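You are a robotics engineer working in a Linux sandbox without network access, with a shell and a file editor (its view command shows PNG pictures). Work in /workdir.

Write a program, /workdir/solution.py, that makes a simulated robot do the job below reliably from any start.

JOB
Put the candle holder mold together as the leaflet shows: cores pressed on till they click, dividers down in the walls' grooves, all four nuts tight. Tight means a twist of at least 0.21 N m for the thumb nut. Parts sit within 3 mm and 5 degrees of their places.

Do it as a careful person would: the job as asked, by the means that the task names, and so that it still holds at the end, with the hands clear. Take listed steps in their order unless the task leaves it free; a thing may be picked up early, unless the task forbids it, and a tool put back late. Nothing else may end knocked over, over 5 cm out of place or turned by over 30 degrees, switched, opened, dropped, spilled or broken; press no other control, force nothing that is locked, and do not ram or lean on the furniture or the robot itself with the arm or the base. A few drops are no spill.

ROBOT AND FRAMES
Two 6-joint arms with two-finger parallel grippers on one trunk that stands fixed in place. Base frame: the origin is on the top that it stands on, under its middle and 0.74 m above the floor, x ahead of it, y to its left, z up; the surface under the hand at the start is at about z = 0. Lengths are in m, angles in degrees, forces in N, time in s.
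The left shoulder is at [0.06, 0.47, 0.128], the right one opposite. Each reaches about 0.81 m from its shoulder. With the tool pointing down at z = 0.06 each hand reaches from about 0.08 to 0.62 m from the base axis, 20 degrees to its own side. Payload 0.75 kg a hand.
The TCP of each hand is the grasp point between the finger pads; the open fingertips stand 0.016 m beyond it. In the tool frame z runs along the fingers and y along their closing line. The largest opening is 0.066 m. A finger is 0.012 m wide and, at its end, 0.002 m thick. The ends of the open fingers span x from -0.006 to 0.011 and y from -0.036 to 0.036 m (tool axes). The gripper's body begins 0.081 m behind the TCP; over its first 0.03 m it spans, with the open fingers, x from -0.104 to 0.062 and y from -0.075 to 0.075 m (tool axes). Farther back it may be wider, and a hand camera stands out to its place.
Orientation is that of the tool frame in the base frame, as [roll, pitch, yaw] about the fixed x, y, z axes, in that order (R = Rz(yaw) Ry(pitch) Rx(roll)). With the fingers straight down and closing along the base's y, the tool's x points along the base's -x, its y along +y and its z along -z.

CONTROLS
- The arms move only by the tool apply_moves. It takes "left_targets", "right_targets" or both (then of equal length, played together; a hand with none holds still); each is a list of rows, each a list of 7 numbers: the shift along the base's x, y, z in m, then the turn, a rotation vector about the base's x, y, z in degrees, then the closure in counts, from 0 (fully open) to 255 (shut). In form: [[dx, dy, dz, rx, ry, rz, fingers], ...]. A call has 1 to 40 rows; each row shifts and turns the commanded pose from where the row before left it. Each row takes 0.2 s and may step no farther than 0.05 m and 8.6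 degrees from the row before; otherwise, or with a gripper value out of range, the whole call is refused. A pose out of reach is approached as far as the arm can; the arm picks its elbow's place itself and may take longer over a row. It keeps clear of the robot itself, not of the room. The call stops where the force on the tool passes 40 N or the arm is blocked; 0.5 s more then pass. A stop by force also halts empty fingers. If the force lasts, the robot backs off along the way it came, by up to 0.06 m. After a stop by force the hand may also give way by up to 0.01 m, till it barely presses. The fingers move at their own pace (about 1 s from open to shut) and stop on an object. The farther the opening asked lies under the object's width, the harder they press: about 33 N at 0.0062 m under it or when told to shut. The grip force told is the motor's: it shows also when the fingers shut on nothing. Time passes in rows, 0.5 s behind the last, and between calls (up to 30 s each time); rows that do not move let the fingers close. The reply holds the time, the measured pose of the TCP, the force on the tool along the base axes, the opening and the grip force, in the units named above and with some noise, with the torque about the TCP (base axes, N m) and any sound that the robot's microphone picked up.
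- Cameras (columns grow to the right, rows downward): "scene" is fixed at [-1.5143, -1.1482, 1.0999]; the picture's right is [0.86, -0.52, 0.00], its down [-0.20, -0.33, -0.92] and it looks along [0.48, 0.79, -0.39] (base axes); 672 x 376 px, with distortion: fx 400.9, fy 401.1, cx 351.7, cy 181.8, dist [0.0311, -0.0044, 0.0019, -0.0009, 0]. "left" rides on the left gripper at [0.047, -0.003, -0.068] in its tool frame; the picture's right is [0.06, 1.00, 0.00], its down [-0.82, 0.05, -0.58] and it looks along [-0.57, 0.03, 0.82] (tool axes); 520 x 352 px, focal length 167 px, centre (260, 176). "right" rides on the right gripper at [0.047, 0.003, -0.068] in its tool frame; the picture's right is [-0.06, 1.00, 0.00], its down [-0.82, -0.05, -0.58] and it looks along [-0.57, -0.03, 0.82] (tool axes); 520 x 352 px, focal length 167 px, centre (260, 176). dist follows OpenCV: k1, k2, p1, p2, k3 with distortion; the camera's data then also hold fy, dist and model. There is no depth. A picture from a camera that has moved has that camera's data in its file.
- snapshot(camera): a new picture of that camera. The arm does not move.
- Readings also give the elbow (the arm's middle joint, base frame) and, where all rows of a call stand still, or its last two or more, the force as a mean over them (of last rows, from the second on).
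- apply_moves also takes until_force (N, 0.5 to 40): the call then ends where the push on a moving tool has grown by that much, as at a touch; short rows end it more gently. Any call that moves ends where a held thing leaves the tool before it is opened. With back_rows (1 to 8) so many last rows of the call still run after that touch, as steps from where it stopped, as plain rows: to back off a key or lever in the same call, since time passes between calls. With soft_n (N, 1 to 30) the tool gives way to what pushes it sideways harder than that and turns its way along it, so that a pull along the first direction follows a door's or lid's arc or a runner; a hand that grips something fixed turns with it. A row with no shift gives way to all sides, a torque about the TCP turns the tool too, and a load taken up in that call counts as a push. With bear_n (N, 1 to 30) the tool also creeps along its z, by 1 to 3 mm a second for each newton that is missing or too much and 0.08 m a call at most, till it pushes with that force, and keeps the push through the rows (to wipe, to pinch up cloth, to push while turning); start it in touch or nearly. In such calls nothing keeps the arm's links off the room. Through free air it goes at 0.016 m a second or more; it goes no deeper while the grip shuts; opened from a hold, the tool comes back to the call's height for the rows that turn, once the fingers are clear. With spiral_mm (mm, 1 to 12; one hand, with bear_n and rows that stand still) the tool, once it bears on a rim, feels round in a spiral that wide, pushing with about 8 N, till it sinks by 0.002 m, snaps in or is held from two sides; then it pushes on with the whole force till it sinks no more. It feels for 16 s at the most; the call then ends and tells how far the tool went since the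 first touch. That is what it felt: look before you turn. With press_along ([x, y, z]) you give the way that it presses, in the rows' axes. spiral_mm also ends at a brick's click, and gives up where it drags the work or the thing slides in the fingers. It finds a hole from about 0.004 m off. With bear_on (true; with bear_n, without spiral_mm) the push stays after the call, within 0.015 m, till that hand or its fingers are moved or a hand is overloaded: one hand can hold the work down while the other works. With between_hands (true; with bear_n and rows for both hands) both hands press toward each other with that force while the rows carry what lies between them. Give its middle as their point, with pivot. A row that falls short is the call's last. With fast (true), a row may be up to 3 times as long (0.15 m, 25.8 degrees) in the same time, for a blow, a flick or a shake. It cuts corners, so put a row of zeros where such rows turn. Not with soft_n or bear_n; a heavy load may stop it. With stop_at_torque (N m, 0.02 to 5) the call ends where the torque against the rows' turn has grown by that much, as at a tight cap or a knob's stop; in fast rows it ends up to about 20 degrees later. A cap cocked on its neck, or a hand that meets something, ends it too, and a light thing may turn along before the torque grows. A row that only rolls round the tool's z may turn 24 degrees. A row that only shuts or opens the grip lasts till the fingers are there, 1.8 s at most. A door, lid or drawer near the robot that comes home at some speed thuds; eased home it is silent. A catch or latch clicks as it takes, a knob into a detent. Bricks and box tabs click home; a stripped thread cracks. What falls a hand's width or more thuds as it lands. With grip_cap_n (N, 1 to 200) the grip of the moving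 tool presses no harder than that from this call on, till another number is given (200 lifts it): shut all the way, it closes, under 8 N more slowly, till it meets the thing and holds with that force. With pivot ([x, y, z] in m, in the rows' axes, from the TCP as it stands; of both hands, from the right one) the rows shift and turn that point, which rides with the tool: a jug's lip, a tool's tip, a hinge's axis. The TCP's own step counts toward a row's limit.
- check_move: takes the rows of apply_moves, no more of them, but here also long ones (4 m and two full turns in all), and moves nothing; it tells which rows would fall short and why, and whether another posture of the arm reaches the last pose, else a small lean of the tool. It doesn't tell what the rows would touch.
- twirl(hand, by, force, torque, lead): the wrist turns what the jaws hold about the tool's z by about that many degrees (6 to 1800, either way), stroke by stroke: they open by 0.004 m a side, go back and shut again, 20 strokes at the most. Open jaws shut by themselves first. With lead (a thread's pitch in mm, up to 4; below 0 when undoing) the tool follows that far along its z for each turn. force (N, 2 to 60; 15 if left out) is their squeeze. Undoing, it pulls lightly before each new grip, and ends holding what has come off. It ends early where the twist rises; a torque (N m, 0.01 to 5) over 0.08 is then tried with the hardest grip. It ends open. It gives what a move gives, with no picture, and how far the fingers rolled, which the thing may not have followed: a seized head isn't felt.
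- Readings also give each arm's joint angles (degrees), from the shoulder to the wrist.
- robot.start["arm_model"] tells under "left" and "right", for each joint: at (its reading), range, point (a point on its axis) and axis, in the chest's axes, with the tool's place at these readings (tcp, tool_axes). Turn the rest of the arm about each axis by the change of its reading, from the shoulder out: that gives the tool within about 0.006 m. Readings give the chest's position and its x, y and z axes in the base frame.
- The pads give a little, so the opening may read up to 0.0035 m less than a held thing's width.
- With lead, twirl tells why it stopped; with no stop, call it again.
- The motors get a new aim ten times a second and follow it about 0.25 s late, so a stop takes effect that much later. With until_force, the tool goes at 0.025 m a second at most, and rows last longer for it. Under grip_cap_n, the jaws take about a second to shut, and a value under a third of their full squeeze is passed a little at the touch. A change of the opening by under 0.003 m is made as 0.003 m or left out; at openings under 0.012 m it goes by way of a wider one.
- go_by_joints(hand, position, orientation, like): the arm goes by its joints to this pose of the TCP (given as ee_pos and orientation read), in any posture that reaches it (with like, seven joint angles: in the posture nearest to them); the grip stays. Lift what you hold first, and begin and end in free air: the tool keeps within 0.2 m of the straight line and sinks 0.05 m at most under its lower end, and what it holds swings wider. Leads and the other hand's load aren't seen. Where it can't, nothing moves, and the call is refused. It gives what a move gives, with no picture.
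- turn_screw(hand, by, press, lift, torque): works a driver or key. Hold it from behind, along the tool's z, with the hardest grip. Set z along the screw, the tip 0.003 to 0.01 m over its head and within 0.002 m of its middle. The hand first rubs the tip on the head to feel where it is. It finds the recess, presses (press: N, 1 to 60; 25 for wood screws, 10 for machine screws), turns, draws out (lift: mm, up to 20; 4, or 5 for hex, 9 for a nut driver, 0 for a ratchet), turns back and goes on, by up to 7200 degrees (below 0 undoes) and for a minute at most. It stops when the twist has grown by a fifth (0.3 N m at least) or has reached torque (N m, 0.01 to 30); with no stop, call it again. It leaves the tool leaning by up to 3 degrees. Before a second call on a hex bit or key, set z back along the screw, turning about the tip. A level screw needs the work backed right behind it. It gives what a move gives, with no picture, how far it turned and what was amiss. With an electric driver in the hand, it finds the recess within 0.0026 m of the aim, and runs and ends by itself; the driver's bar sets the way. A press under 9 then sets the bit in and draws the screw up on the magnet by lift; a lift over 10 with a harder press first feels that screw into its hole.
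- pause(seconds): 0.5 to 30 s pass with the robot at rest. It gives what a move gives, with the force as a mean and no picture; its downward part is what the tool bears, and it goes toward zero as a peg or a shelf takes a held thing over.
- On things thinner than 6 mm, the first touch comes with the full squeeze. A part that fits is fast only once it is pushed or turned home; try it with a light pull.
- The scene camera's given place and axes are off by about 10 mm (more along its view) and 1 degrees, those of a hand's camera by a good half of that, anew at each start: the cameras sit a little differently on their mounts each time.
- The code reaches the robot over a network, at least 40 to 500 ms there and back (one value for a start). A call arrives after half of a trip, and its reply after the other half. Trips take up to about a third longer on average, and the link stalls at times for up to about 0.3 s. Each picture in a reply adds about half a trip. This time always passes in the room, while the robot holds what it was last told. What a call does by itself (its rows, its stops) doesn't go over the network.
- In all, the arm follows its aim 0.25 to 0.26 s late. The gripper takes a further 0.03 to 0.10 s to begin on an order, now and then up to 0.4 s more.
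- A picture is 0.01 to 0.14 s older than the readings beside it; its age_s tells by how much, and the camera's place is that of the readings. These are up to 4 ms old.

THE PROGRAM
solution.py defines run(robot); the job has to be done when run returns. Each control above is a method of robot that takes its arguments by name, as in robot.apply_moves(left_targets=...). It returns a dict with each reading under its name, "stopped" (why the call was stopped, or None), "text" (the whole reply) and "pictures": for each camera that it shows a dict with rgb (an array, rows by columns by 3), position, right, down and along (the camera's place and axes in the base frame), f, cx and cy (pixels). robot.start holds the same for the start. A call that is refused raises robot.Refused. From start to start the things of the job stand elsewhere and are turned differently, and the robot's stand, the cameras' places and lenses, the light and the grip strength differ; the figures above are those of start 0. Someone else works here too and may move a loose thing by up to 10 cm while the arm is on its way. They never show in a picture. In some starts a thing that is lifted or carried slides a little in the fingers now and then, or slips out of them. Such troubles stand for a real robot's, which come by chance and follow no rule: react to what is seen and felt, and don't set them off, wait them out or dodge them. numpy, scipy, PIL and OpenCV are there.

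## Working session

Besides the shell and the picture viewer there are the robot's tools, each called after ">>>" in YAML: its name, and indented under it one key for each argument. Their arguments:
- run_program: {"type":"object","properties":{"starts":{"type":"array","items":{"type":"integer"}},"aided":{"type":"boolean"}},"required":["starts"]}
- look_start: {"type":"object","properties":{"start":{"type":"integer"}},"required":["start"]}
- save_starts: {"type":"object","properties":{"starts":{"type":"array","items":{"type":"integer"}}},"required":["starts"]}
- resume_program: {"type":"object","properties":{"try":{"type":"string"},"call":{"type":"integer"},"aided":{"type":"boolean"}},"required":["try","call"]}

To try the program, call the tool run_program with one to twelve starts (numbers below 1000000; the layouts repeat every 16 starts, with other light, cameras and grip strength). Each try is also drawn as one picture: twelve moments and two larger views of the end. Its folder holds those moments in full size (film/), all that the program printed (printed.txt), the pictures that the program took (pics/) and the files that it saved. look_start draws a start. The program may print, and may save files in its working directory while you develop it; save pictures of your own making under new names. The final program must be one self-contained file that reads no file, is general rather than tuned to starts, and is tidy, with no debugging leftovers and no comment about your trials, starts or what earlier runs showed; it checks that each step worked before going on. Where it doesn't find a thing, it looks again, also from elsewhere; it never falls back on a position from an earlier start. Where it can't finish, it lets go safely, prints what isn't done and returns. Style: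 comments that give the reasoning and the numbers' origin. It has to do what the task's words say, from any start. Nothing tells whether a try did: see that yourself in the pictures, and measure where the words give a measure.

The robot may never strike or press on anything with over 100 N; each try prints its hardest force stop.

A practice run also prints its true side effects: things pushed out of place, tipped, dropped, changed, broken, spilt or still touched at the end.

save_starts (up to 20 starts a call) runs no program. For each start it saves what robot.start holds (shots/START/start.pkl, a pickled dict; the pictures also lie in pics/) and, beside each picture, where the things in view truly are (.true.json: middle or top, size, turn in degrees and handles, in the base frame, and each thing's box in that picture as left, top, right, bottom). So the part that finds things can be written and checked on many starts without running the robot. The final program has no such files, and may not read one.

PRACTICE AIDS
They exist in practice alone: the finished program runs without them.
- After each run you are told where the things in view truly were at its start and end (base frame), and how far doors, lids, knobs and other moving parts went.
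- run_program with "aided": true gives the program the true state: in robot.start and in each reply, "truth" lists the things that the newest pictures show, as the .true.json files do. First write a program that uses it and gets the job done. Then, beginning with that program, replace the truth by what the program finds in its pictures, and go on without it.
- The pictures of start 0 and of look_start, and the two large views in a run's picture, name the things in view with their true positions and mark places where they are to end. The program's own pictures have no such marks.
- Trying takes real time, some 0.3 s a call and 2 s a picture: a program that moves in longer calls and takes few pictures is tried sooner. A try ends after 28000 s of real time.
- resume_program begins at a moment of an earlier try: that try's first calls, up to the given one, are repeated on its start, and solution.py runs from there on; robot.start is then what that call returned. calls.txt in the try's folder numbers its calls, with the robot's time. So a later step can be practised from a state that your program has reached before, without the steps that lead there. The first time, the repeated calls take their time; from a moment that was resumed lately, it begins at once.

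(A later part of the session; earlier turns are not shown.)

```bash
cd /workdir && cat src/h_job.py
```

```text
# ------------------------------------------------------------------------- the job

WALL_TOP = PLATE_TOP + SIZE["wall"][2]
# The parts' places on the plate, in the leaflet's order.  The walls' grooves face inward.
SEATS = {"core": [upright(x, 0, PLATE_TOP) for x in PIN_X],
         "wall": [upright(0, -STUD_Y, PLATE_TOP), upright(0, STUD_Y, PLATE_TOP, math.pi)],
         "divider": [upright(x, 0, PLATE_TOP, math.pi / 2) for x in GROOVE_X],
         "nut": [upright(i * STUD_X, j * STUD_Y, WALL_TOP) for i in (-1, 1) for j in (-1, 1)]}
# The height above its seat at which a part first meets its pin, studs or grooves,
ENTRY = {"core": PIN_TOP - PLATE_TOP, "wall": STUD_TOP - PLATE_TOP, "divider": SIZE["wall"][2],
         "nut": STUD_TOP - WALL_TOP}
# how far off it may be and still go in, and how far from its middle it is guided.
CAPTURE = {"core": 0.0011, "wall": 0.002, "divider": 0.0008, "nut": 0.002}
GUIDED_AT = {"core": 0.0, "wall": STUD_X, "divider": SIZE["divider"][0] / 2, "nut": 0.0}


class HoleSearch:
    """Where an opening may truly be, around where it is seen, given the places that missed it."""

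    def __init__(self, capture):
        self.places = np.mgrid[-16:17, -16:17].reshape(2, -1).T * 0.00025
        self.capture = capture
        self.belief = np.exp(-0.5 * np.sum(self.places ** 2, axis=1) / (0.7 * capture) ** 2)

    def hit(self, place):
        """The chance that a part coming down at this place goes in, for each place of the opening."""
        distance = np.linalg.norm(self.places - place, axis=-1)
        return 0.9 / (1 + (distance / self.capture) ** 6)

    def missed(self, place):
        self.belief *= 1 - self.hit(place)

    def best(self):
        return self.places[np.argmax(self.hit(self.places[:, None]) @ self.belief)]


class Hold:
    """A part in a hand, from picking it up to letting it go."""

    def __init__(self, bench, transfer):
        self.bench, self.arm, self.part, self.grip = bench, transfer.arm, transfer.part, transfer.grip
        self.part.put(self.part.pose @ upright(0, 0, 0, transfer.spin))
        self.held = inverse(self.grip)   # the part in the tool frame

    def goal(self, pose):
        return pose @ inverse(self.held)

    def follow(self):
        self.part.put(self.arm.tool @ self.held)

    def pick_up(self):
        bench, arm, part = self.bench, self.arm, self.part
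        bench.travel(arm, self.goal(raised(part.pose, 0.045)))
        arm.set_opening(part.size[1] + 2 * COMING)
        view = arm.look()
        found = bench.locate(view, part).good()
        keep(bench, view, 'above')  # DEV
        if not found:
            raise Trouble(f"the {part.kind} is not where it was")
        goal = self.goal(part.pose)
        arm.move(raised(goal, 0.02))
        arm.move(goal, step=0.008)
        state(arm, 'at', goal)  # DEV
        if np.linalg.norm(arm.error(goal)) > 0.002:
            arm.move(goal)
            state(arm, 'again', goal)  # DEV
        if np.linalg.norm(arm.error(goal)) > 0.005:
            raise Trouble(f"something is in the way of the fingers at the {part.kind}")
        self.held = inverse(arm.tool) @ part.pose
        arm.set_opening(0)
        state(arm, 'shut', goal)  # DEV
        if not -0.004 < arm.opening - part.size[1] < 0.0015:   # the pads give a little
            raise Trouble(f"the fingers did not close on the {part.kind}")
        self.follow()

    def look(self):
        """Measure how the part lies in the fingers.  It can slide and pivot between the pads only."""
        view, part = self.arm.look(), self.part
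        slip = step_between(np.eye(4), self.held @ self.grip) * [1, 0, 1, 0, 1, 0]
        held = nudge(np.eye(4), slip) @ inverse(self.grip)
        lever = adjoint(inverse(held) @ upright(*PAD))
        covariance = lever @ np.diag(np.square([0.002, 0.0003, 0.003, 0.3 * DEG, 3 * DEG, 0.3 * DEG])) @ lever.T
        for slid in (0, 0.005, 0.01):
            part.put(raised(view.tool @ held, -slid))
            fit = Fit(part, [view], part.pose, covariance, (8, 4, 3, 2), self.bench.parts)
            log_fit('inhand', part, view.tool @ self.held, fit)  # DEV
            if fit.good():
                self.held = inverse(view.tool) @ fit.pose
                break
        self.follow()
        return view

    def let_go(self):
        arm = self.arm
        arm.press(0)
        self.follow()
        arm.set_opening(self.part.size[1] + 2 * LEAVING)
        arm.move(aloft(arm.tool, hand_points(arm.opening)), step=0.012)

    def set_down(self, place):
        """Stand the part on the table, and see that it stays standing."""
        bench, arm, part = self.bench, self.arm, self.part
        bench.travel(arm, self.goal(raised(place, 0.025)), part)
        view = self.look()
        keep(bench, view, 'spot')  # DEV
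        arm.move(self.goal(raised(place, -0.001)), step=0.004, touching=True)
        arm.press(5, self.held[:3, 3])
        self.follow()
        state(arm, 'down', self.goal(place))  # DEV
        if part.pose[2, 3] > 0.005:
            raise Trouble(f"something lies where the {part.kind} was to stand")
        self.let_go()
        part.floor = 0.0
        if not bench.locate(arm.look(), part).good():
            raise Trouble(f"the {part.kind} does not stand where it was put")

    def aim(self, seat, shift=0.001):
        """Measure the part and the mold in one picture; returns the part's place over its seat."""
        bench = self.bench
        view = self.look()
        fit = bench.locate(view, bench.plate, shift)
        if self.part.kind == "divider":
            bench.locate(view, bench.plate, 0.0005, bench.fitted("wall"))
        keep(bench, view, 'aim', self.part)  # DEV
        if fit.expected > 60 and fit.share < 0.3:
            raise Trouble("the mold is not where it was")
        return self.over(seat)

    def over(self, seat):
        """The part's level offset from its seat, and the height of its higher end."""
        self.follow()
        reach = GUIDED_AT[self.part.kind]
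        ends = carry(inverse(self.bench.plate.pose @ seat) @ self.part.pose, [(reach, 0, 0), (-reach, 0, 0)])
        return ends[:, :2].mean(axis=0), ends[:, 2].max()

    def seat_goal(self, seat, offset, height):
        return self.goal(self.bench.plate.pose @ seat @ upright(*offset, height))

    def enter(self, seat):
        """Bring the part onto its pin, studs or grooves; where it lands on a rim, lift and try beside."""
        bench, arm, kind = self.bench, self.arm, self.part.kind
        entry, search = ENTRY[kind], HoleSearch(CAPTURE[kind])
        bench.travel(arm, self.seat_goal(seat, (0, 0), TRAVEL_HEIGHT - seat[2, 3]), self.part)
        self.aim(seat, 0.004)
        # Coming in from the side keeps the first joint sliding; it would stick on a small correction.
        outward = self.part.pose[:3, 3] - arm.shoulder
        aside = upright(*np.cross(UP, outward) / np.linalg.norm(outward) * 0.005)
        for attempt in range(12):
            offset = search.best()
            arm.move(aside @ self.seat_goal(seat, offset, entry + 0.012), step=0.012)
            self.aim(seat)
            arm.move(self.seat_goal(seat, offset, entry + 0.005), self.seat_goal(seat, offset, entry - 0.007),
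                     step=0.003, touching=True)
            log('  landed', kind, attempt, 'aim', offset * 1e3, 'at', self.over(seat)[0] * 1e3, round((self.over(seat)[1] - entry) * 1e3, 1))  # DEV
            landed, height = self.aim(seat)
            log('  seen', landed * 1e3, round((height - entry) * 1e3, 1))  # DEV
            if height < entry - 0.003 and self.go_home(seat):
                return
            search.missed(landed)
            arm.move(self.seat_goal(seat, self.over(seat)[0], entry + 0.006), step=0.004, touching=True)
        raise Trouble(f"the {kind} does not go into its place")

    def go_home(self, seat):
        """Take a part that has entered all the way down; tells whether it got there."""
        arm, kind, middle = self.arm, self.part.kind, self.held[:3, 3]
        if kind == "nut":
            arm.press(6, middle)
            log('  nut at', self.over(seat))  # DEV
            return self.over(seat)[1] < ENTRY[kind] - 0.005
        if kind == "core":
            snaps = arm.snaps
            for force in range(6, 35, 4):   # it clicks at about 17 N, and friction takes up to 10 N
                arm.press(force, middle)
                log('  press', force, self.over(seat), arm.force)  # DEV
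                if arm.snaps > snaps:
                    return True
            arm.press(0)
            return False
        for force in (8, 12, 16):
            arm.move(self.seat_goal(seat, self.over(seat)[0], 0), step=0.005, touching=True)
            arm.press(force, middle)
            log('  press', force, self.over(seat), arm.force)  # DEV
            if self.aim(seat)[1] < 0.002:
                return True
            arm.press(0)
        return False

    def fit(self, seat):
        """Put the part in its seat, let go, and see that it sits there."""
        bench, part = self.bench, self.part
        self.enter(seat)
        self.let_go()
        view = self.arm.look()
        bench.locate(view, bench.plate, 0.002)
        fit = Fit(part, [view], part.pose, spread(0.002, 0.003, 1.5 * DEG, 1 * DEG), (6, 3, 2), bench.parts)
        log_fit('check', part, bench.plate.pose @ seat, fit)  # DEV
        keep(bench, view, 'done', part)  # DEV
        part.seat = raised(seat, 0.009) if part.kind == "nut" else seat
        bench.loose.remove(part)
        bench.plate.riders.append(part)
        bench.plate.put(bench.plate.pose)


class Wrench:
    """A hand that turns a nut down its stud, stroke by stroke, with its last joint."""

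    def __init__(self, bench, nut):
        self.bench, self.nut = bench, nut
        self.opening = nut.size[1] + 2 * LEAVING
        obstacles, hand = bench.obstacles(but=nut), hand_points(self.opening)
        sweeps = []
        for arm in bench.arms:
            rolls = np.arange(-160, 161, 10) * DEG
            free = [stance_cost(arm, self.tool_at(arm, roll, 0), hand, hand, obstacles) < math.inf
                    and obstacles.gaps(carry(self.tool_at(arm, roll, 0), HAND_BODY)).min() > 0.012
                    for roll in rolls]
            for first in range(len(rolls)):
                count = (free[first:] + [False]).index(False)
                if count > 3:
                    span = rolls[[first, first + count - 1]]
                    reach = np.linalg.norm(arm.wrist(self.tool_at(arm, 0, 0)))
                    sweeps.append((min(span[1] - span[0], 240 * DEG) - 5 * reach, arm, span))
        if not sweeps:
            raise Trouble("no hand has room to turn the nut")
        _, self.arm, span = max(sweeps, key=lambda sweep: sweep[0])
        self.start, self.end = span[::self.arm.sense]   # clockwise, seen from above
        log('wrench', self.arm.side, self.start / DEG, self.end / DEG)  # DEV

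    def tool_at(self, arm, roll, height):
        """The upright tool on a nut that is this far above its seat, with the last joint at `roll`."""
        place = carry(self.bench.plate.pose, [*self.nut.seat[:2, 3], WALL_TOP + height + 0.0215])
        toward = place - arm.shoulder
        return tool_pose(place, math.atan2(toward[1], toward[0]) - arm.sense * roll)

    def roll(self, to, step, **options):
        arm = self.arm
        change = np.r_[0, 0, 0, 0, 0, to - arm.offsets[5] - arm.rest[5]]
        count = math.ceil(abs(change[5]) / step)
        arm.drive([arm.rest + change * (i + 1) / count for i in range(count)], **options)

    def look(self):
        bench, nut = self.bench, self.nut
        view = self.arm.look()
        bench.locate(view, bench.plate, 0.003)
        fit = Fit(nut, [view], nut.pose, spread(0.001, 0.002, 0.3 * DEG, 0.1 * DEG), (5, 3, 2), bench.parts)
        log_fit('nut', nut, bench.plate.pose @ upright(*nut.seat[:2, 3], WALL_TOP), fit)  # DEV
        keep(bench, view, 'nut', nut)  # DEV
        if fit.good():
            nut.seat[2, 3] = (inverse(bench.plate.pose) @ fit.pose)[2, 3]
            bench.plate.put(bench.plate.pose)

    def tighten(self):
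        bench, arm, nut = self.bench, self.arm, self.nut
        bench.travel(arm, self.tool_at(arm, self.start, 0.035))
        arm.set_opening(self.opening)
        for stroke in range(16):
            self.look()
            height = np.clip(nut.seat[2, 3] - WALL_TOP - 0.002, 0, 0.008)
            goal = self.tool_at(arm, self.start, height)
            if np.linalg.norm(arm.error(goal)) > 0.0012:
                arm.move(goal, step=0.008)
            state(arm, 'stroke', goal)  # DEV
            arm.set_opening(0, grip_cap_n=10)
            arm.press(4)
            state(arm, 'gripped', goal)  # DEV
            self.roll(self.end, 15 * DEG, stop_at_torque=0.12)
            state(arm, 'turned', goal)  # DEV
            log('    roll', round((arm.joints[5] + arm.offsets[5]) / DEG), 'torque', arm.reply[arm.side + '_ft_torque'], arm.reply[arm.side + '_grasp_force'])  # DEV
            seated = arm.reply["stopped"]
            arm.press(0)
            arm.set_opening(self.opening)
            self.roll(self.start, 22 * DEG)
            if seated:
                self.look()
                if nut.seat[2, 3] < WALL_TOP + 0.0015:
                    break
        arm.set_opening(0, grip_cap_n=200)
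        for i in range(14):
            self.roll(arm.rest[5] + arm.offsets[5] + arm.sense * 2 * DEG, 1 * DEG)
            log('    final', round((arm.joints[5] + arm.offsets[5]) / DEG, 1), round((arm.rest[5] + arm.offsets[5]) / DEG, 1), 'torque', arm.reply[arm.side + '_ft_torque'], arm.tool[:3, 3] * 1e3, [(t['yaw']) for t in DEVR[0].truth if 'plate' in t['name']])  # DEV
            if abs(arm.reply[arm.side + '_ft_torque'][2]) > 0.4:
                break
        arm.press(0)
        arm.set_opening(self.opening)
        self.look()
        arm.move(aloft(arm.tool, hand_points(arm.opening)), step=0.012)


class Job:
    def __init__(self, robot):
        self.bench, self.hold = Bench(robot), None

    def free_seats(self, kind):
        return [seat for seat in SEATS[kind]
                if all(gap(seat, rider.seat) > 0.01 for rider in self.bench.fitted(kind))]

    def plan(self, kind):
        """The easiest transfer of a loose part to a free seat, or else to where that gets easy."""
        bench, plans = self.bench, []
        for part in [part for part in bench.loose if part.kind == kind]:
            obstacles = bench.obstacles(but=part, clutter=True)
            source = stances(bench.arms, part, part.pose, COMING, obstacles)
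            for seat in self.free_seats(kind):
                target = stances(bench.arms, part, bench.plate.pose @ seat, LEAVING, obstacles)
                plans.append((Transfer(part, source, target, seat), source, target, obstacles))
        if not plans:
            raise Trouble(f"no loose {kind} is in sight")
        direct, *_ = min(plans, key=lambda plan: plan[0].cost)
        best, cost = direct, direct.cost
        relay = 3.0   # what setting a part down and taking it up again is worth in awkwardness
        if cost > relay + 3:
            _, source, target, obstacles = min(plans, key=lambda plan: sum(
                min([math.inf] + [entry[0] for entry in table.values()]) for table in plan[1:3]))
            part = _.part
            for spot in free_spots(part, obstacles):
                there = stances(bench.arms, part, spot, COMING, obstacles, LEANS[:5])
                first, second = Transfer(part, source, there, spot), Transfer(part, there, target, spot)
                if first.cost + second.cost + relay < cost:
                    best, cost = first, first.cost + second.cost + relay
        if cost == math.inf:
            raise Trouble(f"no hand can bring a {kind} to its place")
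        log('plan', kind, best.arm.side, 'direct' if best is direct else 'relay', round(cost, 1), 'from', best.part.pose[:2, 3] * 1e3, 'to', best.place[:2, 3] * 1e3, 'lean', round(math.asin(best.grip[0, 2]) / DEG))  # DEV
        return best, best is direct

    def step(self, kind):
        transfer, direct = self.plan(kind)
        self.hold = Hold(self.bench, transfer)
        self.hold.pick_up()
        if direct:
            self.hold.fit(transfer.place)
            if kind == "nut":
                self.hold = None
                Wrench(self.bench, transfer.part).tighten()
        else:
            self.hold.set_down(transfer.place)
        self.hold = None

    def recover(self):
        arm = self.bench.busy
        if arm:
            arm.set_opening(arm.opening + 2 * LEAVING)
        self.hold = None
        self.bench.take_stock()

    def run(self):
        self.bench.calibrate()
        troubles = 0
        for kind in SEATS:
            while self.free_seats(kind) and troubles < 4:
                try:
                    self.step(kind)
                except Trouble as trouble:
                    log('TROUBLE', trouble)  # DEV
                    troubles += 1
                    self.recover()
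        self.bench.park()


def run(robot):
    Job(robot).run()
```

```bash
cd /workdir && cat src/e_survey.py src/f_plan.py; cat lib/hooks.py lib/dev.py tools/build.sh tools/sum.sh solution.py
```

```text
# -------------------------------------------------------------------------- survey

# Tool places (x, |y|, pitch) at 0.24 m height from which each arm sees its half of the table.
SURVEY = ((0.26, 0.38, 0), (0.42, 0.37, 14), (0.42, 0.17, 14), (0.29, 0.13, 0), (0.16, 0.21, -4))
SURVEY_HEIGHT = 0.24
# Hand turn against the arm's direction, height and pitch for the calibration pictures.
CALIBRATION = ((-120, 0.21, 0), (-60, 0.15, -12), (0, 0.14, 12), (55, 0.22, 10), (120, 0.16, -6))


def park_pose(arm):
    return tool_pose((0.24, -0.42 * arm.sense, SURVEY_HEIGHT), 0)


def survey(arm):
    views = []
    arm.set_opening(FULL_OPENING)
    for x, y, pitch in SURVEY:
        arm.move(tool_pose((x, -y * arm.sense, SURVEY_HEIGHT), 0, pitch * DEG), step=0.04)
        views.append(arm.look())
    arm.move(park_pose(arm), step=0.04)
    return views


def balance_colours(arm, views):
    """Scale the channels so that the brown paper on the table has its standard colour."""
    pixels = np.concatenate([view.raw[:140:2, ::2].reshape(-1, 3) for view in views]) + 1.0
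    red, green, blue = pixels.T
    paper = (red > green) & (red < 1.35 * green) & (blue > 0.6 * green) & (blue < 0.9 * green)
    arm.balance = TABLE_COLOUR / np.median(pixels[paper & (green > 70)], axis=0)


def find_mount(arm, views):
    """Place the camera on the hand by the fingers' edges, which are the same in every picture."""
    blend = copy.copy(views[0])
    blend.raw = np.percentile([view.raw for view in views], 75, axis=0)
    for reach in (28, 16, 8, 4, 2):
        adjust([arm], finger_sightings([blend], reach), [], reach)
    arm.mask_margin = 3
    for view in views:
        view.update()


def calibration_views(arm, plate):
    """Look at the plate with the hand turned all ways: that tells each joint's offset apart."""
    views, toward = [], plate.pose[:3, 3] - arm.shoulder
    for roll, height, pitch in CALIBRATION:
        yaw = math.atan2(toward[1], toward[0]) + arm.sense * roll * DEG
        pose = tool_pose((0, 0, height), yaw, pitch * DEG)
        ray = pose[:3, :3] @ [-0.3, 0, 1]   # the middle of the picture's free part
        eye = carry(pose, arm.mount[:3, 3])
        pose[:2, 3] = plate.pose[:2, 3] - (eye - ray * eye[2] / ray[2])[:2]
        pose[0, 3] = np.clip(pose[0, 3], 0.2, 0.36)   # clear of the mast and of the leaflet
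        while not arm.reaches(raised(pose, 0.02), 0) and abs(pose[1, 3]) < 0.3:
            pose[1, 3] -= 0.01 * arm.sense
        arm.move(pose, step=0.04)
        views.append(arm.look())
    arm.move(park_pose(arm), step=0.04)
    return views


def rough_plate(views):
    matches = best_matches(from_above(views, "plate", SIZE["plate"][2]), SIZE["plate"], False, 1, 0.2)
    if not matches:
        raise Trouble("the base plate is not in sight")
    x, y, yaw = matches[0]
    return Part("plate", upright(x, y, 0, yaw))


def calibrate_on_plate(arms, views, plate):
    """Match the plate in each view by itself, from coarse to fine; returns the views that agree."""
    for shift, angle, reaches in ((0.015, 4 * DEG, (26, 14, 7, 3)), (0.008, 2 * DEG, (14, 7, 3)),
                                  (0.003, 0.5 * DEG, (5, 3))):
        sightings = finger_sightings(views, 3)
        for view in views:
            fit = Fit(plate, [view], plate.pose, camera_doubt(view, plate.pose, shift, angle), reaches)
            if fit.good(60, 0.7):
                sightings.append((sight(view, plate, fit.pose, 2), plate))
        for reach in (24, 3):
            adjust(arms, sightings, [plate], reach)
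        for view in views:
            view.update()
    return [sighting.view for sighting, part in sightings if part]


def find_leaflet(views):
    """The leaflet's easel as a solid.  Seen from above, its foot is where the white paper begins."""
    width, slope, height, depth = 0.42, 20 * DEG, 0.29, 0.08   # an A3 sheet, leaning back
    evidence = from_above(views, "paper", 0.005)
    evidence[:int((0.44 - MAP_CORNER[0]) / CELL)] = -1   # the grey plate and walls lie nearer
    strip = 0.03
    return [(upright(x, y, 0, wrap(2 * yaw - math.pi) / 2) @ upright(-strip / 2, 0)
             @ frame(turn([0, slope, 0])) @ upright(depth / 2, 0, height / 2),
             np.array([depth, width, height]) / 2, False)
            for x, y, yaw in best_matches(evidence, (width, strip), False, 5, 0.2)
            if x < 0.63 and abs(y) < 0.2 and abs(yaw - math.pi / 2) < 25 * DEG][:1]


# ------------------------------------------------------------------------ planning

def lattice(*spans):
    """Points at most 0.03 apart that fill a box."""
    axes = [np.linspace(low, high, math.ceil((high - low) / 0.03) + 1) for low, high in spans]
    return np.stack(np.meshgrid(*axes), -1).reshape(-1, 3)


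# The hand behind the fingers, in the tool frame: rail, camera, motor box and wrist.
HAND_BODY = np.concatenate([lattice((-0.03, 0.03), (-0.08, 0.08), (-0.115, -0.07)),
                            lattice((0.03, 0.065), (-0.015, 0.015), (-0.095, -0.065)),
                            lattice((-0.12, -0.04), (-0.033, 0.033), (-0.15, -0.095)),
                            lattice((-0.04, 0.04), (-0.04, 0.04), (-0.22, -0.16))])
# The table, then the robot itself: the mast's foot, joint and column, and the arms' bases.
FIXTURES = [(upright(0.3, 0, -0.058), np.array([1, 1, 0.05]), False),
            (upright(0, 0, 0.02), np.array([0.056, 0.056, 0.025]), True),
            (upright(0, 0, 0.08), np.array([0.044, 0.044, 0.035]), True),
            (frame(turn([0, -12 * DEG, 0]), (-0.04, 0, 0.3)), np.array([0.022, 0.022, 0.2]), True),
            (upright(0.06, 0.47, 0.09), np.array([0.065, 0.065, 0.09]), True),
            (upright(0.06, -0.47, 0.09), np.array([0.065, 0.065, 0.09]), True)]
TRAVEL_HEIGHT = STUD_TOP + 0.022   # of the lowest point of the hand and its load

PAD = np.array([0.002, 0, 0.011])   # where the finger pads press, in the tool frame
# The pads' height on each part: the fingertips then clear the table, the rack and the cores.
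PAD_HEIGHT = {"core": 0.009, "nut": 0.008, "wall": 0.027, "divider": 0.028}
# The room between a part and each finger while the hand comes to it, and while it leaves.
COMING, LEAVING = 0.009, 0.005
LEANS = np.array([0, -10, 10, -18, 18, -25, 25, -32, 32]) * DEG
# The turns about the vertical after which a part is the same as before.
SPINS = {"core": np.arange(18) * 20 * DEG, "nut": np.arange(18) * 20 * DEG,
         "wall": [0.0], "divider": [0.0, math.pi]}


def hand_points(opening):
    fingers = [(x, s * y, TIP_Z - h) for h in (0, 0.008, 0.016, 0.028, 0.042, 0.06) for s in (-1, 1)
               for x in np.linspace(-0.004 - 0.33 * h, 0.010 + 0.2 * h, 3)
               for y in (opening / 2, opening / 2 + 0.003 + 0.43 * h)]
    return np.r_[fingers, HAND_BODY]


def part_points(part):
    x, y, z = part.size
    return lattice((-x / 2, x / 2), (-y / 2, y / 2), (0, z))


def aloft(pose, points):
    """The pose raised until these points of it pass over everything on the table."""
    return raised(pose, max(0.0, TRAVEL_HEIGHT - carry(pose, points)[:, 2].min()))


def grip_pose(kind, flip, lean):
    """The tool in a part's frame.  It can lean only about the line on which the fingers close."""
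    pad = PAD * [kind != "nut", 1, 1]   # a nut lies on the wrist's axis
    return tool_pose((0, 0, PAD_HEIGHT[kind] + 0.003 * abs(math.sin(lean))), flip, lean) @ upright(*-pad)


class Obstacles:
    def __init__(self, solids):
        self.into = np.array([inverse(pose)[:3] for pose, _, _ in solids])
        self.half = np.array([half for _, half, _ in solids])[:, :, None]
        self.round = np.array([round_ for _, _, round_ in solids])

    def gaps(self, points):
        """The distance from each solid to the nearest of the points."""
        local = np.abs(self.into[:, :, :3] @ points.T + self.into[:, :, 3:])
        local[self.round, 0] = np.hypot(local[self.round, 0], local[self.round, 1])
        local[self.round, 1] = 0
        return np.sqrt(np.sum(np.maximum(local - self.half, 0) ** 2, axis=1).min(axis=1))

    def crowding(self, points, margin=0.014):
        """0 where all is farther off than the margin, and 1 for each solid that is touched."""
        return np.sum(np.maximum(1 - self.gaps(points) / margin, 0) ** 2)


def stance_cost(arm, tool, hand, load, obstacles):
    """How awkward a tool pose is: stretched, folded, twisted or hemmed in.  Infinite if impossible."""
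    high = aloft(tool, load)
    if not (arm.reaches(high) and arm.reaches(tool)):
        return math.inf
    points = carry(tool, hand)
    if obstacles.gaps(points).min() < 0.002:
        return math.inf
    reach, roll = np.linalg.norm(arm.wrist(high)), abs(arm.joints_for(tool)[5])
    return ((max(reach - 0.55, 0) / 0.05) ** 2 + (max(0.24 - reach, 0) / 0.08) ** 2
            + 0.2 * (roll / JOINT_HIGH[5]) ** 2 + 4 * obstacles.crowding(points))


def stances(arms, part, pose, room, obstacles, leans=LEANS):
    """For each arm and grip, the least cost of holding the part at this pose, and the spin for it."""
    table, hand = {}, hand_points(part.size[1] + 2 * room)
    for flip in (0.0, math.pi) if part.kind == "wall" else (0.0,):
        for lean in leans:
            grip = grip_pose(part.kind, flip, lean)
            load = carry(inverse(grip), part_points(part))
            # Leaning forward lowers the camera, which then judges places less well.
            strain = (lean / (20 * DEG)) ** 2 * (0.6 if lean > 0 else 0.3)
            for arm in arms:
                cost, spin = min(
                    (stance_cost(arm, pose @ upright(0, 0, 0, spin) @ grip, hand, load, obstacles), spin)
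                    for spin in SPINS[part.kind])
                if cost < math.inf:
                    table[arm, flip, lean] = cost + strain, spin
    return table


class Transfer:
    """The cheapest way for one hand to take a part from one table of stances to another."""

    def __init__(self, part, source, target, place):
        self.part, self.cost = part, math.inf
        for key in source:
            if key in target and source[key][0] + target[key][0] < self.cost:
                self.cost, self.arm = source[key][0] + target[key][0], key[0]
                self.grip, self.spin = grip_pose(part.kind, *key[1:]), source[key][1]
                self.place = place @ upright(0, 0, 0, target[key][1])


def free_spots(part, obstacles):
    """Poses on the bare table between the arms where the part could stand for a while."""
    yaws = [0.0] if part.kind in ROUND else np.arange(4) * 45 * DEG
    spots = [upright(x, y, 0, yaw) for x in np.arange(0.12, 0.45, 0.035)
             for y in np.arange(-0.28, 0.29, 0.035) for yaw in yaws]
    return [spot for spot in spots if obstacles.gaps(carry(spot, part_points(part)))[1:].min() > 0.018]


def route(arm, goal, points, obstacles):
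    """Way points to a goal: up, across and down; by way of the open middle if turning needs room."""
    start, end = aloft(arm.tool, points), aloft(goal, points)
    ways = [[start, end]]
    for x, y in ((0.27, 0.12), (0.27, 0.22), (0.27, 0.33), (0.2, 0.25)):
        hubs = [frame(pose[:3, :3], (x, -y * arm.sense, pose[2, 3])) for pose in (start, end)]
        if all(arm.reaches(hub, 0) for hub in hubs):
            ways.append([start, *hubs, end])

    def cost(way):
        track = arm.track(way, 0.03)[len(arm.track(way[:1], 0.03)):]
        return sum(0.002 + obstacles.crowding(carry(arm.forward(joints + arm.offsets)[0], points), 0.02)
                   for joints in track)
    return min(ways, key=cost) + [goal]


# ---- dev hooks
np.set_printoptions(precision=1,suppress=True,linewidth=200)
DEVR=[None]; SHOTS=[]
def log(*a):
    if DEVR[0]: DEVR[0].say(*a)
    else: print(*a)
def log_fit(tag,part,guess,fit):
    d=step_between(guess,fit.pose); sd=np.sqrt(np.diag(fit.covariance))
    log('   ',tag,part.kind,d[:3]*1e3,d[3:]/DEG,f'{fit.matched}/{fit.expected}','sd',sd[:3]*1e3,'' if fit.good() else 'BAD')
def state(a,tag,goal=None):
    log('  ',tag,a.side,'tcp',a.tool[:3,3]*1e3,'' if goal is None else f'err {a.error(goal)*1e3}','F',a.force,'op',round(a.opening*1e3,1),'t',a.reply['time_s'])
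def keep(bench,view,tag,part=None):
    import dev,pickle
    R=DEVR[0]
    if R is None: return
    cv2.imwrite(f'v{R.n:04d}_{tag}.jpg',dev.draw(view,bench.parts,2,reach=2),[1,85])
    v=copy.copy(view); v.arm=copy.copy(view.arm); v.arm.robot=None; v.arm.reply=None; v.arm.pairs=[]
    with open('shots.pkl','ab') as f: pickle.dump((R.n,tag,v,bench.parts,part,R.truth),f)
    if part is not None and R.truth:
        T=[t for t in R.truth if dev.KIND.get(t['name'])==part.kind]; P=[t for t in R.truth if dev.KIND.get(t['name'])=='plate']
        if T and P:
            mid=carry(part.pose,(0,0,part.size[2]/2)); t=min(T,key=lambda t:np.linalg.norm(t['centre']-mid))
            pm=carry(bench.plate.pose,(0,0,.0375))
            log('       est-truth (rel plate)',((mid-pm)-(np.array(t['centre'])-P[0]['centre']))*1e3,'tilt',t['tilt'],'plate',P[0]['centre'],P[0]['yaw'])
def dev_run(robot,job=None):
    import dev,traceback
    DEVR[0]=R=dev.Logged(robot)
    try: (job or run)(R)
    except Exception: R.say(traceback.format_exc()); print('CRASH')
import pickle, time, numpy as np, cv2, os
import core as c
np.set_printoptions(precision=2,suppress=True,linewidth=200)
class Logged:
    """logs every call"""
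    def __init__(s,robot):
        s._r=robot; s.start=robot.start; s.Refused=robot.Refused; s.log=[('start',{},robot.start)]; s.truth={}; s.f=open('log.txt','w'); s.t0=time.time()
        s.lf=open('log.pkl','wb'); pickle.dump(s.log[0],s.lf); s.n=0
    def say(s,*a): print(f'[{s.n}]',*a,file=s.f,flush=True)
    def __getattr__(s,name):
        def f(**kw):
            r=getattr(s._r,name)(**kw); s.n+=1; pickle.dump((name,kw,r if s.n<70 else {k:v for k,v in r.items() if k!="pictures"}),s.lf); s.lf.flush(); s.last=r
            if 'truth' in r: s.truth=r['truth']
            extra=[l for l in r.get('text','').split('\n') if not l.startswith(('left_','right_','chest','time_s','taken','left joints','right joints'))]
            if extra or r.get('stopped'): s.say('   <',name,r.get('stopped'),extra)
            return r
        return f
def load(run):
    f=open(run+'/log.pkl','rb'); L=[]
    while True:
        try: x=pickle.load(f)
        except EOFError: return L
        if isinstance(x,list): return x
        L.append(x)
class Replay:
    Refused=RuntimeError
    def __init__(s,run): s.log=load(run); s.start=s.log[0][2]; s.n=0; s.truth=s.start.get('truth')
    def say(s,*a): print(f'[{s.n}]',*a)
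    def __getattr__(s,name):
        def f(**kw):
            s.n+=1; n,k,r=s.log[s.n]; assert n==name,(s.n,n,name)
            if 'truth' in r: s.truth=r['truth']
            return r
        return f
KIND={'mold base plate':'plate','grooved mold wall':'wall','mold divider':'divider','round mold core':'core','thumb nut':'nut'}
def draw(view,parts,k=2,mask=True,reach=None):
    im=cv2.resize(np.uint8(np.clip(view.raw,0,255))[:,:,::-1],None,fx=k,fy=k,interpolation=cv2.INTER_CUBIC)
    if mask:
        cs,_=cv2.findContours(cv2.resize(view.fingers,None,fx=k,fy=k,interpolation=cv2.INTER_NEAREST),cv2.RETR_LIST,cv2.CHAIN_APPROX_SIMPLE); cv2.drawContours(im,cs,-1,(0,200,255),1)
    def dots(U,col):
        for u in U:
            if abs(u).max()<2000: cv2.circle(im,tuple(np.round(((u+.5)*k-.5)*16).astype(int)),16,col,-1,cv2.LINE_AA,4)
    for p in parts:
        L=c.inverse(view.camera)@p.pose; E=p.edges(c.inverse(L)[:3,3]); X=c.carry(L,E[:,:3]); U=view.project(X); ok=(X[:,2]>.02)&view.shows(U)&~view.hidden(X,c.solids_of(parts,p))
        dots(U[ok],(0,255,0))
        if reach: dots(c.Sighting(view,E,L,reach,c.solids_of(parts,p)).pixels,(0,0,255))
    return im
def grid(ims,cols,path='/workdir/tmp/a.png'):
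    ims=list(ims)
    while len(ims)%cols: ims.append(np.zeros_like(ims[0]))
    cv2.imwrite(path,np.vstack([np.hstack(ims[i:i+cols]) for i in range(0,len(ims),cols)]))
def state(run,R):
    """calibrated arms and parts of a survey-only run"""
    import sys,io,contextlib; p=f'/workdir/tmp/{run}.pkl'
    if not os.path.exists(p):
        sys.path.insert(0,'/workdir/tools'); import t_cal
        with contextlib.redirect_stdout(io.StringIO()): arms,V,parts=t_cal.cal('/workdir/runs/'+run)
        for a in arms: a.robot=None
        pickle.dump((arms,V,parts),open(p,'wb'))
    arms,V,parts=pickle.load(open(p,'rb'))
    for a in arms:
        a.robot=R
        if R and 'left_ee_pos' in R.start: a.note(R.start); a.rest=a.joints; a.drag=getattr(a,'drag',c.DRAG)
    return arms,V,parts
#!/bin/sh
# lib/core.py: with dev lines; final.py: without
cd /workdir && cat src/[a-z]_*.py > lib/core.py && grep -v '# DEV$' lib/core.py > final.py && cat lib/hooks.py >> lib/core.py
#!/bin/sh
# short summary of a run's log
for r in "$@"; do echo "== $r"; grep -E "plan |TROUBLE|landed|heard|Trace|Error|< apply_moves [^N]" $r/log.txt | sed -E 's/ +/ /g' | awk '/landed/{n++; next} {if(n) printf " x%d\n",n; else if(NR>1) printf "\n"; n=0; printf "%s",substr($0,1,110)} END{print " x" n}' | grep -v "heard: snap"; done
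import sys; sys.path.insert(0,'/workdir/lib')
import core
def run(robot): core.dev_run(robot)
```

```bash
cd /workdir && ls runs/016_start5 | head -20; grep -n -E "plan divider|landed divider|seen|TROUBLE" runs/016_start5/log.txt | cut -c1-150 | tail -n +14 | head -90
```

```text
calls.txt
film
film.png
log.pkl
log.txt
pics
printed.txt
shots.pkl
solution.py
v0052_above.jpg
v0058_aim.jpg
v0060_aim.jpg
v0062_aim.jpg
v0069_done.jpg
v0072_above.jpg
v0079_aim.jpg
v0081_aim.jpg
v0083_aim.jpg
v0086_aim.jpg
v0088_aim.jpg
220:[221]   landed divider 3 aim [0. 0.] at [-1.59 -0.28] -6.4
225:[222]   seen [-2.35 -0.03] -5.6
247:[238]   landed divider 4 aim [0. 0.] at [-0.91  0.94] -0.0
252:[239]   seen [1.27 0.06] -1.9
259:[243]   landed divider 5 aim [0. 0.] at [-1.09 -1.97] -7.1
264:[244]   seen [-1.98 -0.68] -5.7
285:[260]   landed divider 6 aim [0. 0.] at [-0.83 -0.4 ] -6.3
290:[261]   seen [-3.27 -0.12] -2.7
297:[265]   landed divider 7 aim [0. 0.] at [-0.43 -0.52] -6.8
302:[266]   seen [-2.24 -0.56] -4.9
322:[282]   landed divider 8 aim [0. 0.] at [-0.49 -0.4 ] -7.1
327:[283]   seen [-0.72 -0.49] -6.7
347:[299]   landed divider 9 aim [0.   0.25] at [1.74 2.66] 0.7
352:[300]   seen [0.32 2.37] 0.5
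357:[304]   landed divider 10 aim [0.   0.25] at [0.43 2.73] -1.3
362:[305]   seen [-0.73  2.87] -0.8
367:[309]   landed divider 11 aim [0.   0.25] at [1.42 3.58] -0.9
372:[310]   seen [0.19 3.12] -0.2
373:[311] TROUBLE the divider does not go into its place
376:[337] plan divider right direct 2.1 from [ 380.4 -253.4] to [-103.5    0. ] lean 0
388:[348]   landed divider 0 aim [0. 0.] at [-0.98  2.55] 0.1
394:[349]   seen [4.75 3.19] 0.9
399:[353]   landed divider 1 aim [0. 0.] at [ 0.21 -1.07] -6.5
404:[354]   seen [ 0.26 -1.02] -6.4
418:[365] plan divider right direct 3.6 from [ 308.37 -253.89] to [-34.5   0. ] lean 0
430:[376]   landed divider 0 aim [0. 0.] at [-0.54  3.53] 3.0
435:[377]   seen [1.19 3.78] 3.2
442:[381]   landed divider 1 aim [0. 0.] at [-2.  -0.2] -4.4
447:[382]   seen [-2.53 -0.28] -3.6
469:[398]   landed divider 2 aim [0. 0.] at [-1.77 -0.06] -6.5
474:[399]   seen [-1.33 -0.13] -7.2
496:[415]   landed divider 3 aim [0. 0.] at [-1.07 -0.22] -6.5
501:[416]   seen [-2.57 -0.56] -5.2
523:[432]   landed divider 4 aim [0. 0.] at [-0.87 -0.02] -5.4
528:[433]   seen [-0.98 -0.15] -4.0
548:[449]   landed divider 5 aim [0.25 0.  ] at [-0.24 -0.83] -6.5
553:[450]   seen [-1.09 -0.74] -5.8
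573:[466]   landed divider 6 aim [0.25 0.  ] at [ 0.35 -0.01] -7.8
578:[467]   seen [-0.52 -0.03] -6.8
598:[483]   landed divider 7 aim [0.5 0. ] at [ 0.26 -1.89] -8.3
603:[484]   seen [-1.22 -0.96] -6.2
623:[500]   landed divider 8 aim [0.5 0. ] at [-1.32 -0.37] -7.7
628:[501]   seen [-0.94 -0.46] -6.9
647:[516] plan divider right direct 4.5 from [ 343.81 -253.3 ] to [34.5  0. ] lean -10
659:[527]   landed divider 0 aim [0. 0.] at [ 0.31 -0.33] -5.1
664:[528]   seen [ 0.2  -0.34] -4.8
684:[544]   landed divider 1 aim [-0.25  0.25] at [-0.29  0.94] -8.1
689:[545]   seen [-0.11  0.13] -8.2
709:[561]   landed divider 2 aim [0.25 0.5 ] at [0.54 0.9 ] -6.2
714:[562]   seen [0.58 0.63] -6.1
734:[578]   landed divider 3 aim [-0.75  0.  ] at [-0.28  0.47] -9.3
739:[579]   seen [0.12 0.54] -9.2
759:[595]   landed divider 4 aim [-0.75 -0.25] at [-0.07  1.05] -10.4
764:[596]   seen [0.04 0.8 ] -10.4
784:[612]   landed divider 5 aim [-0.75 -0.5 ] at [-0.71  0.05] -13.4
789:[613]   seen [ 0.1  -0.14] -13.5
809:[629]   landed divider 6 aim [-1.   -0.25] at [0.68 1.27] -12.5
814:[630]   seen [0.73 0.86] -12.6
834:[646]   landed divider 7 aim [-1.   -0.25] at [0.19 1.  ] -15.7
839:[647]   seen [-0.03  0.96] -15.9
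859:[663]   landed divider 8 aim [-0.75 -0.5 ] at [0.2  0.97] -11.6
864:[664]   seen [0.35 0.92] -11.6
884:[680]   landed divider 9 aim [-0.75 -0.5 ] at [0.21 0.82] -10.7
889:[681]   seen [-0.64  0.83] -10.3
909:[697]   landed divider 10 aim [-0.75 -0.75] at [0.1  0.74] -8.7
914:[698]   seen [0.27 0.84] -8.6
934:[714]   landed divider 11 aim [-0.75 -0.75] at [0.03 0.57] -6.2
939:[715]   seen [1.01 0.94] -6.4
955:[728] TROUBLE the divider does not go into its place
958:[754] TROUBLE no loose divider is in sight
961:[778] TROUBLE no loose divider is in sight
```

```bash
cd /workdir && sed -n 140,250p runs/016_start5/log.txt | cut -c1-170
```

```text
[171]     inhand divider [-1.61  0.16  1.43] [ 0.07  1.95 -0.06] 33/46 sd [0.82 0.11 0.73] 
[171]     locate plate [-0.49 -0.3   1.29] [-0.04 -0.29 -0.04] 278/299 sd [0.05 0.04 0.06] 
[171]     locate plate [0.41 0.08 1.1 ] [-0.02 -0.32  0.06] 89/89 sd [0.08 0.15 0.13] 
[171]        est-truth (rel plate) [ 0.49 -1.21  1.24] tilt 0 plate [0.329, -0.009, 0.038] -91.0
[171]   seen [-1.98 -0.56] -4.1
[173]   press 8 (array([-0., -0.]), np.float64(0.0029427511552688437)) [0.7 0.4 5. ]
[174]     inhand divider [-0.99  0.2   0.79] [ 0.37  0.6  -0.05] 26/36 sd [0.87 0.21 0.78] 
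[174]     locate plate [-0.13 -0.17  1.16] [-0.09 -0.36 -0.08] 173/192 sd [0.04 0.04 0.05] 
[174]     locate plate [0.08 0.29 0.56] [ 0.11 -0.11  0.08] 68/68 sd [0.08 0.11 0.18] 
[174]        est-truth (rel plate) [-0.99 -0.64  2.51] tilt 2 plate [0.329, -0.009, 0.038] -91.0
[177]   press 12 (array([-0.,  0.]), np.float64(0.003685767464014969)) [1.3 1.8 9.7]
[178]     inhand divider [-0.18 -0.05 -0.32] [ 0.03 -0.03 -0.07] 27/36 sd [0.87 0.21 0.77] 
[178]     locate plate [-0.01 -0.36  1.02] [-0.13 -0.34 -0.08] 171/187 sd [0.04 0.05 0.05] 
[178]     locate plate [0.07 0.21 0.42] [-0.03 -0.03  0.09] 67/67 sd [0.08 0.11 0.18] 
[178]        est-truth (rel plate) [-1.32 -0.46  1.92] tilt 2 plate [0.329, -0.009, 0.038] -91.0
[181]   press 16 (array([-0.,  0.]), np.float64(0.0020066277607225028)) [ 0.8  0.6 15.5]
[182]     inhand divider [-0.57  0.01  0.28] [-0.   -0.26 -0.02] 26/36 sd [0.83 0.21 0.74] 
[182]     locate plate [-0.06  0.02  1.06] [-0.14 -0.35 -0.1 ] 159/182 sd [0.04 0.05 0.06] 
[182]     locate plate [0.07 0.22 0.51] [-0.03 -0.06  0.09] 64/65 sd [0.08 0.12 0.18] 
[182]        est-truth (rel plate) [-1.09 -0.42  2.  ] tilt 0 plate [0.329, -0.009, 0.038] -91.0
[186]     inhand divider [-0.38  0.08  0.17] [-0.03 -0.94  0.32] 26/51 sd [0.75 0.21 0.67] BAD
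[186]     inhand divider [-1.06  0.13  0.9 ] [-0.05 -3.1   0.52] 25/51 sd [0.79 0.21 0.71] BAD
[186]     inhand divider [-4.68 -0.35 -0.68] [-0.64  1.93  0.09] 27/52 sd [1.61 0.12 1.33] BAD
[186]     locate plate [-0.24 -0.24  0.98] [ 0.01 -0.29 -0.04] 309/327 sd [0.05 0.04 0.07] 
[186]     locate plate [0.36 0.02 0.83] [-0.01 -0.28  0.05] 98/98 sd [0.09 0.15 0.15] 
[186]        est-truth (rel plate) [-0.98 -0.29  1.65] tilt 0 plate [0.329, -0.009, 0.038] -91.0
[187]   landed divider 1 aim [0. 0.] at [-1.33 -0.8 ] -7.4
[188]     inhand divider [-1.34 -0.18  1.01] [-0.58  0.38  0.25] 30/45 sd [0.74 0.11 0.66] 
[188]     locate plate [-0.44 -0.2   1.16] [-0.11 -0.36 -0.08] 268/294 sd [0.05 0.04 0.06] 
[188]     locate plate [0.08 0.15 0.94] [-0.02 -0.29  0.03] 84/85 sd [0.08 0.15 0.15] 
[188]        est-truth (rel plate) [-2.68 -1.01  2.95] tilt 1 plate [0.329, -0.009, 0.038] -91.0
[188]   seen [-2.64 -0.62] -6.2
[190]   press 8 (array([-0.,  0.]), np.float64(0.0036832456960942746)) [0.3 0.3 8.1]
[191]     inhand divider [ 0.19  0.24 -0.19] [ 0.53  0.71 -0.13] 27/35 sd [0.83 0.21 0.74] 
[191]     locate plate [-0.02 -0.15  1.12] [-0.25 -0.39 -0.05] 154/186 sd [0.05 0.05 0.06] 
[191]     locate plate [-0.58  0.27  0.38] [-0.04 -0.03  0.04] 65/65 sd [0.08 0.12 0.18] 
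[191]        est-truth (rel plate) [-2.87 -0.07  3.34] tilt 1 plate [0.329, -0.009, 0.038] -91.0
[194]   press 12 (array([-0.,  0.]), np.float64(0.0035608095842953338)) [ 2.3  2.  12.8]
[195]     inhand divider [-0.18 -0.04 -0.22] [ 0.04  0.71 -0.2 ] 27/34 sd [0.88 0.21 0.78] 
[195]     locate plate [ 0.42 -0.13  1.36] [-0.25 -0.41 -0.  ] 151/182 sd [0.05 0.05 0.06] 
[195]     locate plate [-0.55  0.25  0.66] [-0.04 -0.04  0.03] 66/66 sd [0.08 0.11 0.18] 
[195]        est-truth (rel plate) [-1.7   0.7   2.74] tilt 0 plate [0.329, -0.009, 0.038] -91.0
[198]   press 16 (array([-0.,  0.]), np.float64(0.0029180012520973733)) [ 0.6  0.4 16.8]
[199]     inhand divider [ 0.04 -0.01 -0.18] [-0.01  0.18  0.27] 25/35 sd [0.85 0.21 0.75] 
[199]     locate plate [ 0.84 -0.1   1.26] [-0.28 -0.46 -0.02] 154/180 sd [0.05 0.05 0.06] 
[199]     locate plate [-0.63  0.3   0.68] [-0.02 -0.12  0.03] 68/68 sd [0.08 0.12 0.17] 
[199]        est-truth (rel plate) [-2.33  0.5   2.41] tilt 0 plate [0.329, -0.009, 0.038] -91.0
[203]     inhand divider [-0.23  0.1   0.12] [-0.01 -0.43  0.13] 24/50 sd [0.8  0.21 0.7 ] BAD
[203]     inhand divider [-1.75 -0.2   1.49] [-0.66  1.2  -0.08] 28/51 sd [0.79 0.12 0.69] BAD
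[203]     inhand divider [-5.04 -0.27 -0.24] [-0.57  2.14 -0.16] 29/53 sd [1.56 0.11 1.26] BAD
[203]     locate plate [ 0.36 -0.56  1.29] [-0.17 -0.39 -0.06] 301/316 sd [0.05 0.04 0.07] 
[203]     locate plate [-0.46  0.18  1.  ] [ 0.02 -0.25 -0.01] 90/90 sd [0.1  0.15 0.15] 
[203]        est-truth (rel plate) [-2.17 -0.71  1.9 ] tilt 0 plate [0.329, -0.009, 0.038] -91.0
[204]   landed divider 2 aim [0. 0.] at [-1.42 -0.26] -7.2
[205]     inhand divider [ 0.02 -0.14  0.15] [-0.4  -0.53 -0.12] 33/44 sd [0.8  0.11 0.7 ] 
[205]     locate plate [ 0.34 -0.12  1.44] [-0.26 -0.38 -0.02] 256/279 sd [0.05 0.04 0.06] 
[205]     locate plate [-0.24  0.28  0.85] [ 0.02 -0.13 -0.  ] 75/78 sd [0.1  0.15 0.18] 
[205]        est-truth (rel plate) [-2.7  -0.03  2.63] tilt 1 plate [0.329, -0.009, 0.038] -91.0
[205]   seen [-1.2 -0.6] -6.8
[207]   press 8 (array([-0.,  0.]), np.float64(0.0029190065868123)) [0.6 0.9 6.7]
[208]     inhand divider [ 0.85  0.15 -0.54] [0.39 0.1  0.02] 25/36 sd [0.85 0.21 0.75] 
[208]     locate plate [ 0.34 -0.31  1.28] [-0.35 -0.39  0.04] 153/181 sd [0.04 0.05 0.06] 
[208]     locate plate [-0.27  0.33  0.64] [-0.04 -0.13  0.01] 68/68 sd [0.08 0.12 0.17] 
[208]        est-truth (rel plate) [-1.59 -0.41  2.04] tilt 0 plate [0.329, -0.009, 0.038] -91.0
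[211]   press 12 (array([-0., -0.]), np.float64(0.002220677848656109)) [ 0.1 -0.3 10.8]
[212]     inhand divider [ 0.49  0.01 -0.29] [0.02 0.75 0.14] 29/35 sd [0.8  0.21 0.7 ] 
[212]     locate plate [ 0.19 -0.1   1.15] [-0.3  -0.42  0.  ] 160/178 sd [0.04 0.05 0.06] 
[212]     locate plate [-0.26  0.29  0.49] [-0.02 -0.11  0.01] 69/69 sd [0.08 0.11 0.17] 
[212]        est-truth (rel plate) [-0.64  0.12  1.7 ] tilt 0 plate [0.329, -0.009, 0.038] -91.0
[215]   press 16 (array([-0.,  0.]), np.float64(0.001979844489650716)) [ 1.6  1.6 14.4]
[216]     inhand divider [-1.17  0.02  0.44] [-0.02  2.   -0.2 ] 28/34 sd [0.82 0.21 0.7 ] 
[216]     locate plate [ 0.47 -0.58  0.87] [-0.34 -0.42 -0.05] 146/172 sd [0.06 0.05 0.07] 
[216]     locate plate [-0.66  0.34  0.23] [-0.01 -0.    0.02] 66/66 sd [0.08 0.11 0.18] 
[216]        est-truth (rel plate) [-0.56 -0.3   2.21] tilt 0 plate [0.329, -0.009, 0.038] -91.0
[220]     inhand divider [ 0.16  0.08 -0.18] [ 0.1  -0.26  0.16] 23/49 sd [1.2  0.2  0.93] BAD
[220]     inhand divider [ 0.16  0.05 -0.24] [ 0.05 -1.37  0.25] 25/50 sd [0.74 0.21 0.65] BAD
[220]     inhand divider [-2.35 -0.5  -4.47] [-0.21  0.71  0.15] 18/52 sd [1.67 0.11 1.49] BAD
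[220]     locate plate [ 0.74 -0.15  1.1 ] [-0.13 -0.44 -0.01] 303/320 sd [0.05 0.04 0.07] 
[220]     locate plate [-0.52  0.17  0.46] [ 0.05 -0.15 -0.02] 92/92 sd [0.12 0.15 0.18] 
[220]        est-truth (rel plate) [-1.18 -1.08  2.45] tilt 2 plate [0.329, -0.009, 0.038] -91.0
[221]   landed divider 3 aim [0. 0.] at [-1.59 -0.28] -6.4
[222]     inhand divider [-0.88 -0.12  0.81] [-0.38  1.24  0.  ] 30/44 sd [0.72 0.1  0.6 ] 
[222]     locate plate [ 0.21 -0.34  1.44] [-0.38 -0.35 -0.  ] 255/279 sd [0.05 0.05 0.06] 
[222]     locate plate [-0.53  0.46  1.21] [ 0.03 -0.21  0.02] 78/78 sd [0.08 0.15 0.14] 
[222]        est-truth (rel plate) [-1.18 -0.47  2.3 ] tilt 2 plate [0.329, -0.009, 0.038] -91.0
[222]   seen [-2.35 -0.03] -5.6
[224]   press 8 (array([-0.,  0.]), np.float64(0.004583750648477968)) [0.8 1.4 6.3]
[225]     inhand divider [ 0.29  0.16 -0.57] [ 0.35 -0.01  0.12] 24/33 sd [0.98 0.21 0.82] 
[225]     locate plate [ 0.68 -0.14  1.26] [-0.2  -0.43  0.02] 145/169 sd [0.06 0.06 0.06] 
[225]     locate plate [-0.69  0.27  0.47] [0.06 0.07 0.01] 63/63 sd [0.09 0.12 0.18] 
[225]        est-truth (rel plate) [-1.18  0.68  2.12] tilt 3 plate [0.329, -0.009, 0.038] -91.0
[228]   press 12 (array([-0.,  0.]), np.float64(0.003695812173870467)) [2.5 2.8 9.4]
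[229]     inhand divider [-0.3  -0.01  0.08] [ 0.02 -0.17 -0.22] 24/35 sd [0.94 0.21 0.79] 
[229]     locate plate [ 0.92 -0.53  1.21] [-0.21 -0.39  0.01] 142/167 sd [0.05 0.06 0.06] 
[229]     locate plate [0.05 0.03 0.27] [-0.15 -0.09  0.01] 59/64 sd [0.14 0.13 0.18] 
[229]        est-truth (rel plate) [-1.51 -0.11  2.96] tilt 2 plate [0.329, -0.009, 0.038] -91.0
[232]   press 16 (array([-0., -0.]), np.float64(0.0029392623238601277)) [ 2.   2.3 15.6]
[233]     inhand divider [-1.37  0.07  0.83] [-0.03  1.64  0.13] 24/33 sd [0.94 0.21 0.78] 
[233]     locate plate [-0.29  0.19  1.13] [-0.13 -0.37  0.01] 141/161 sd [0.05 0.06 0.06] 
[233]     locate plate [ 0.28 -0.09 -0.01] [-0.16 -0.06 -0.01] 56/62 sd [0.16 0.13 0.19] 
[233]        est-truth (rel plate) [-1.76 -0.23  3.51] tilt 0 plate [0.329, -0.009, 0.038] -91.0
[237]     inhand divider [-1.01 -0.35  0.45] [-0.6   1.17 -0.01] 29/50 sd [0.9  0.1  0.73] BAD
[237]     inhand divider [-0.58 -0.38 -0.03] [-0.57 -0.11  0.03] 29/52 sd [0.93 0.11 0.77] BAD
[237]     inhand divider [-0.24 -0.53 -5.21] [-0.11  1.29  0.05] 17/51 sd [1.64 0.12 1.36] BAD
[237]     locate plate [-0.06 -0.15  1.19] [-0.11 -0.34 -0.08] 286/297 sd [0.05 0.05 0.06] 
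[237]     locate plate [0.17 0.25 0.8 ] [ 0.07 -0.24  0.07] 90/90 sd [0.1  0.15 0.15] 
[237]        est-truth (rel plate) [-1.91 -0.94  2.14] tilt 2 plate [0.329, -0.009, 0.038] -91.0
[238]   landed divider 4 aim [0. 0.] at [-0.91  0.94] -0.0
[239]     inhand divider [ 2.12 -0.42 -2.  ] [-0.45  0.11 -0.11] 32/45 sd [0.59 0.1  0.5 ] 
[239]     locate plate [ 0.02 -0.27  0.95] [-0.18 -0.33 -0.06] 251/278 sd [0.05 0.05 0.06] 
[239]     locate plate [0.34 0.34 0.45] [ 0.06 -0.14  0.08] 79/86 sd [0.11 0.15 0.18] 
```

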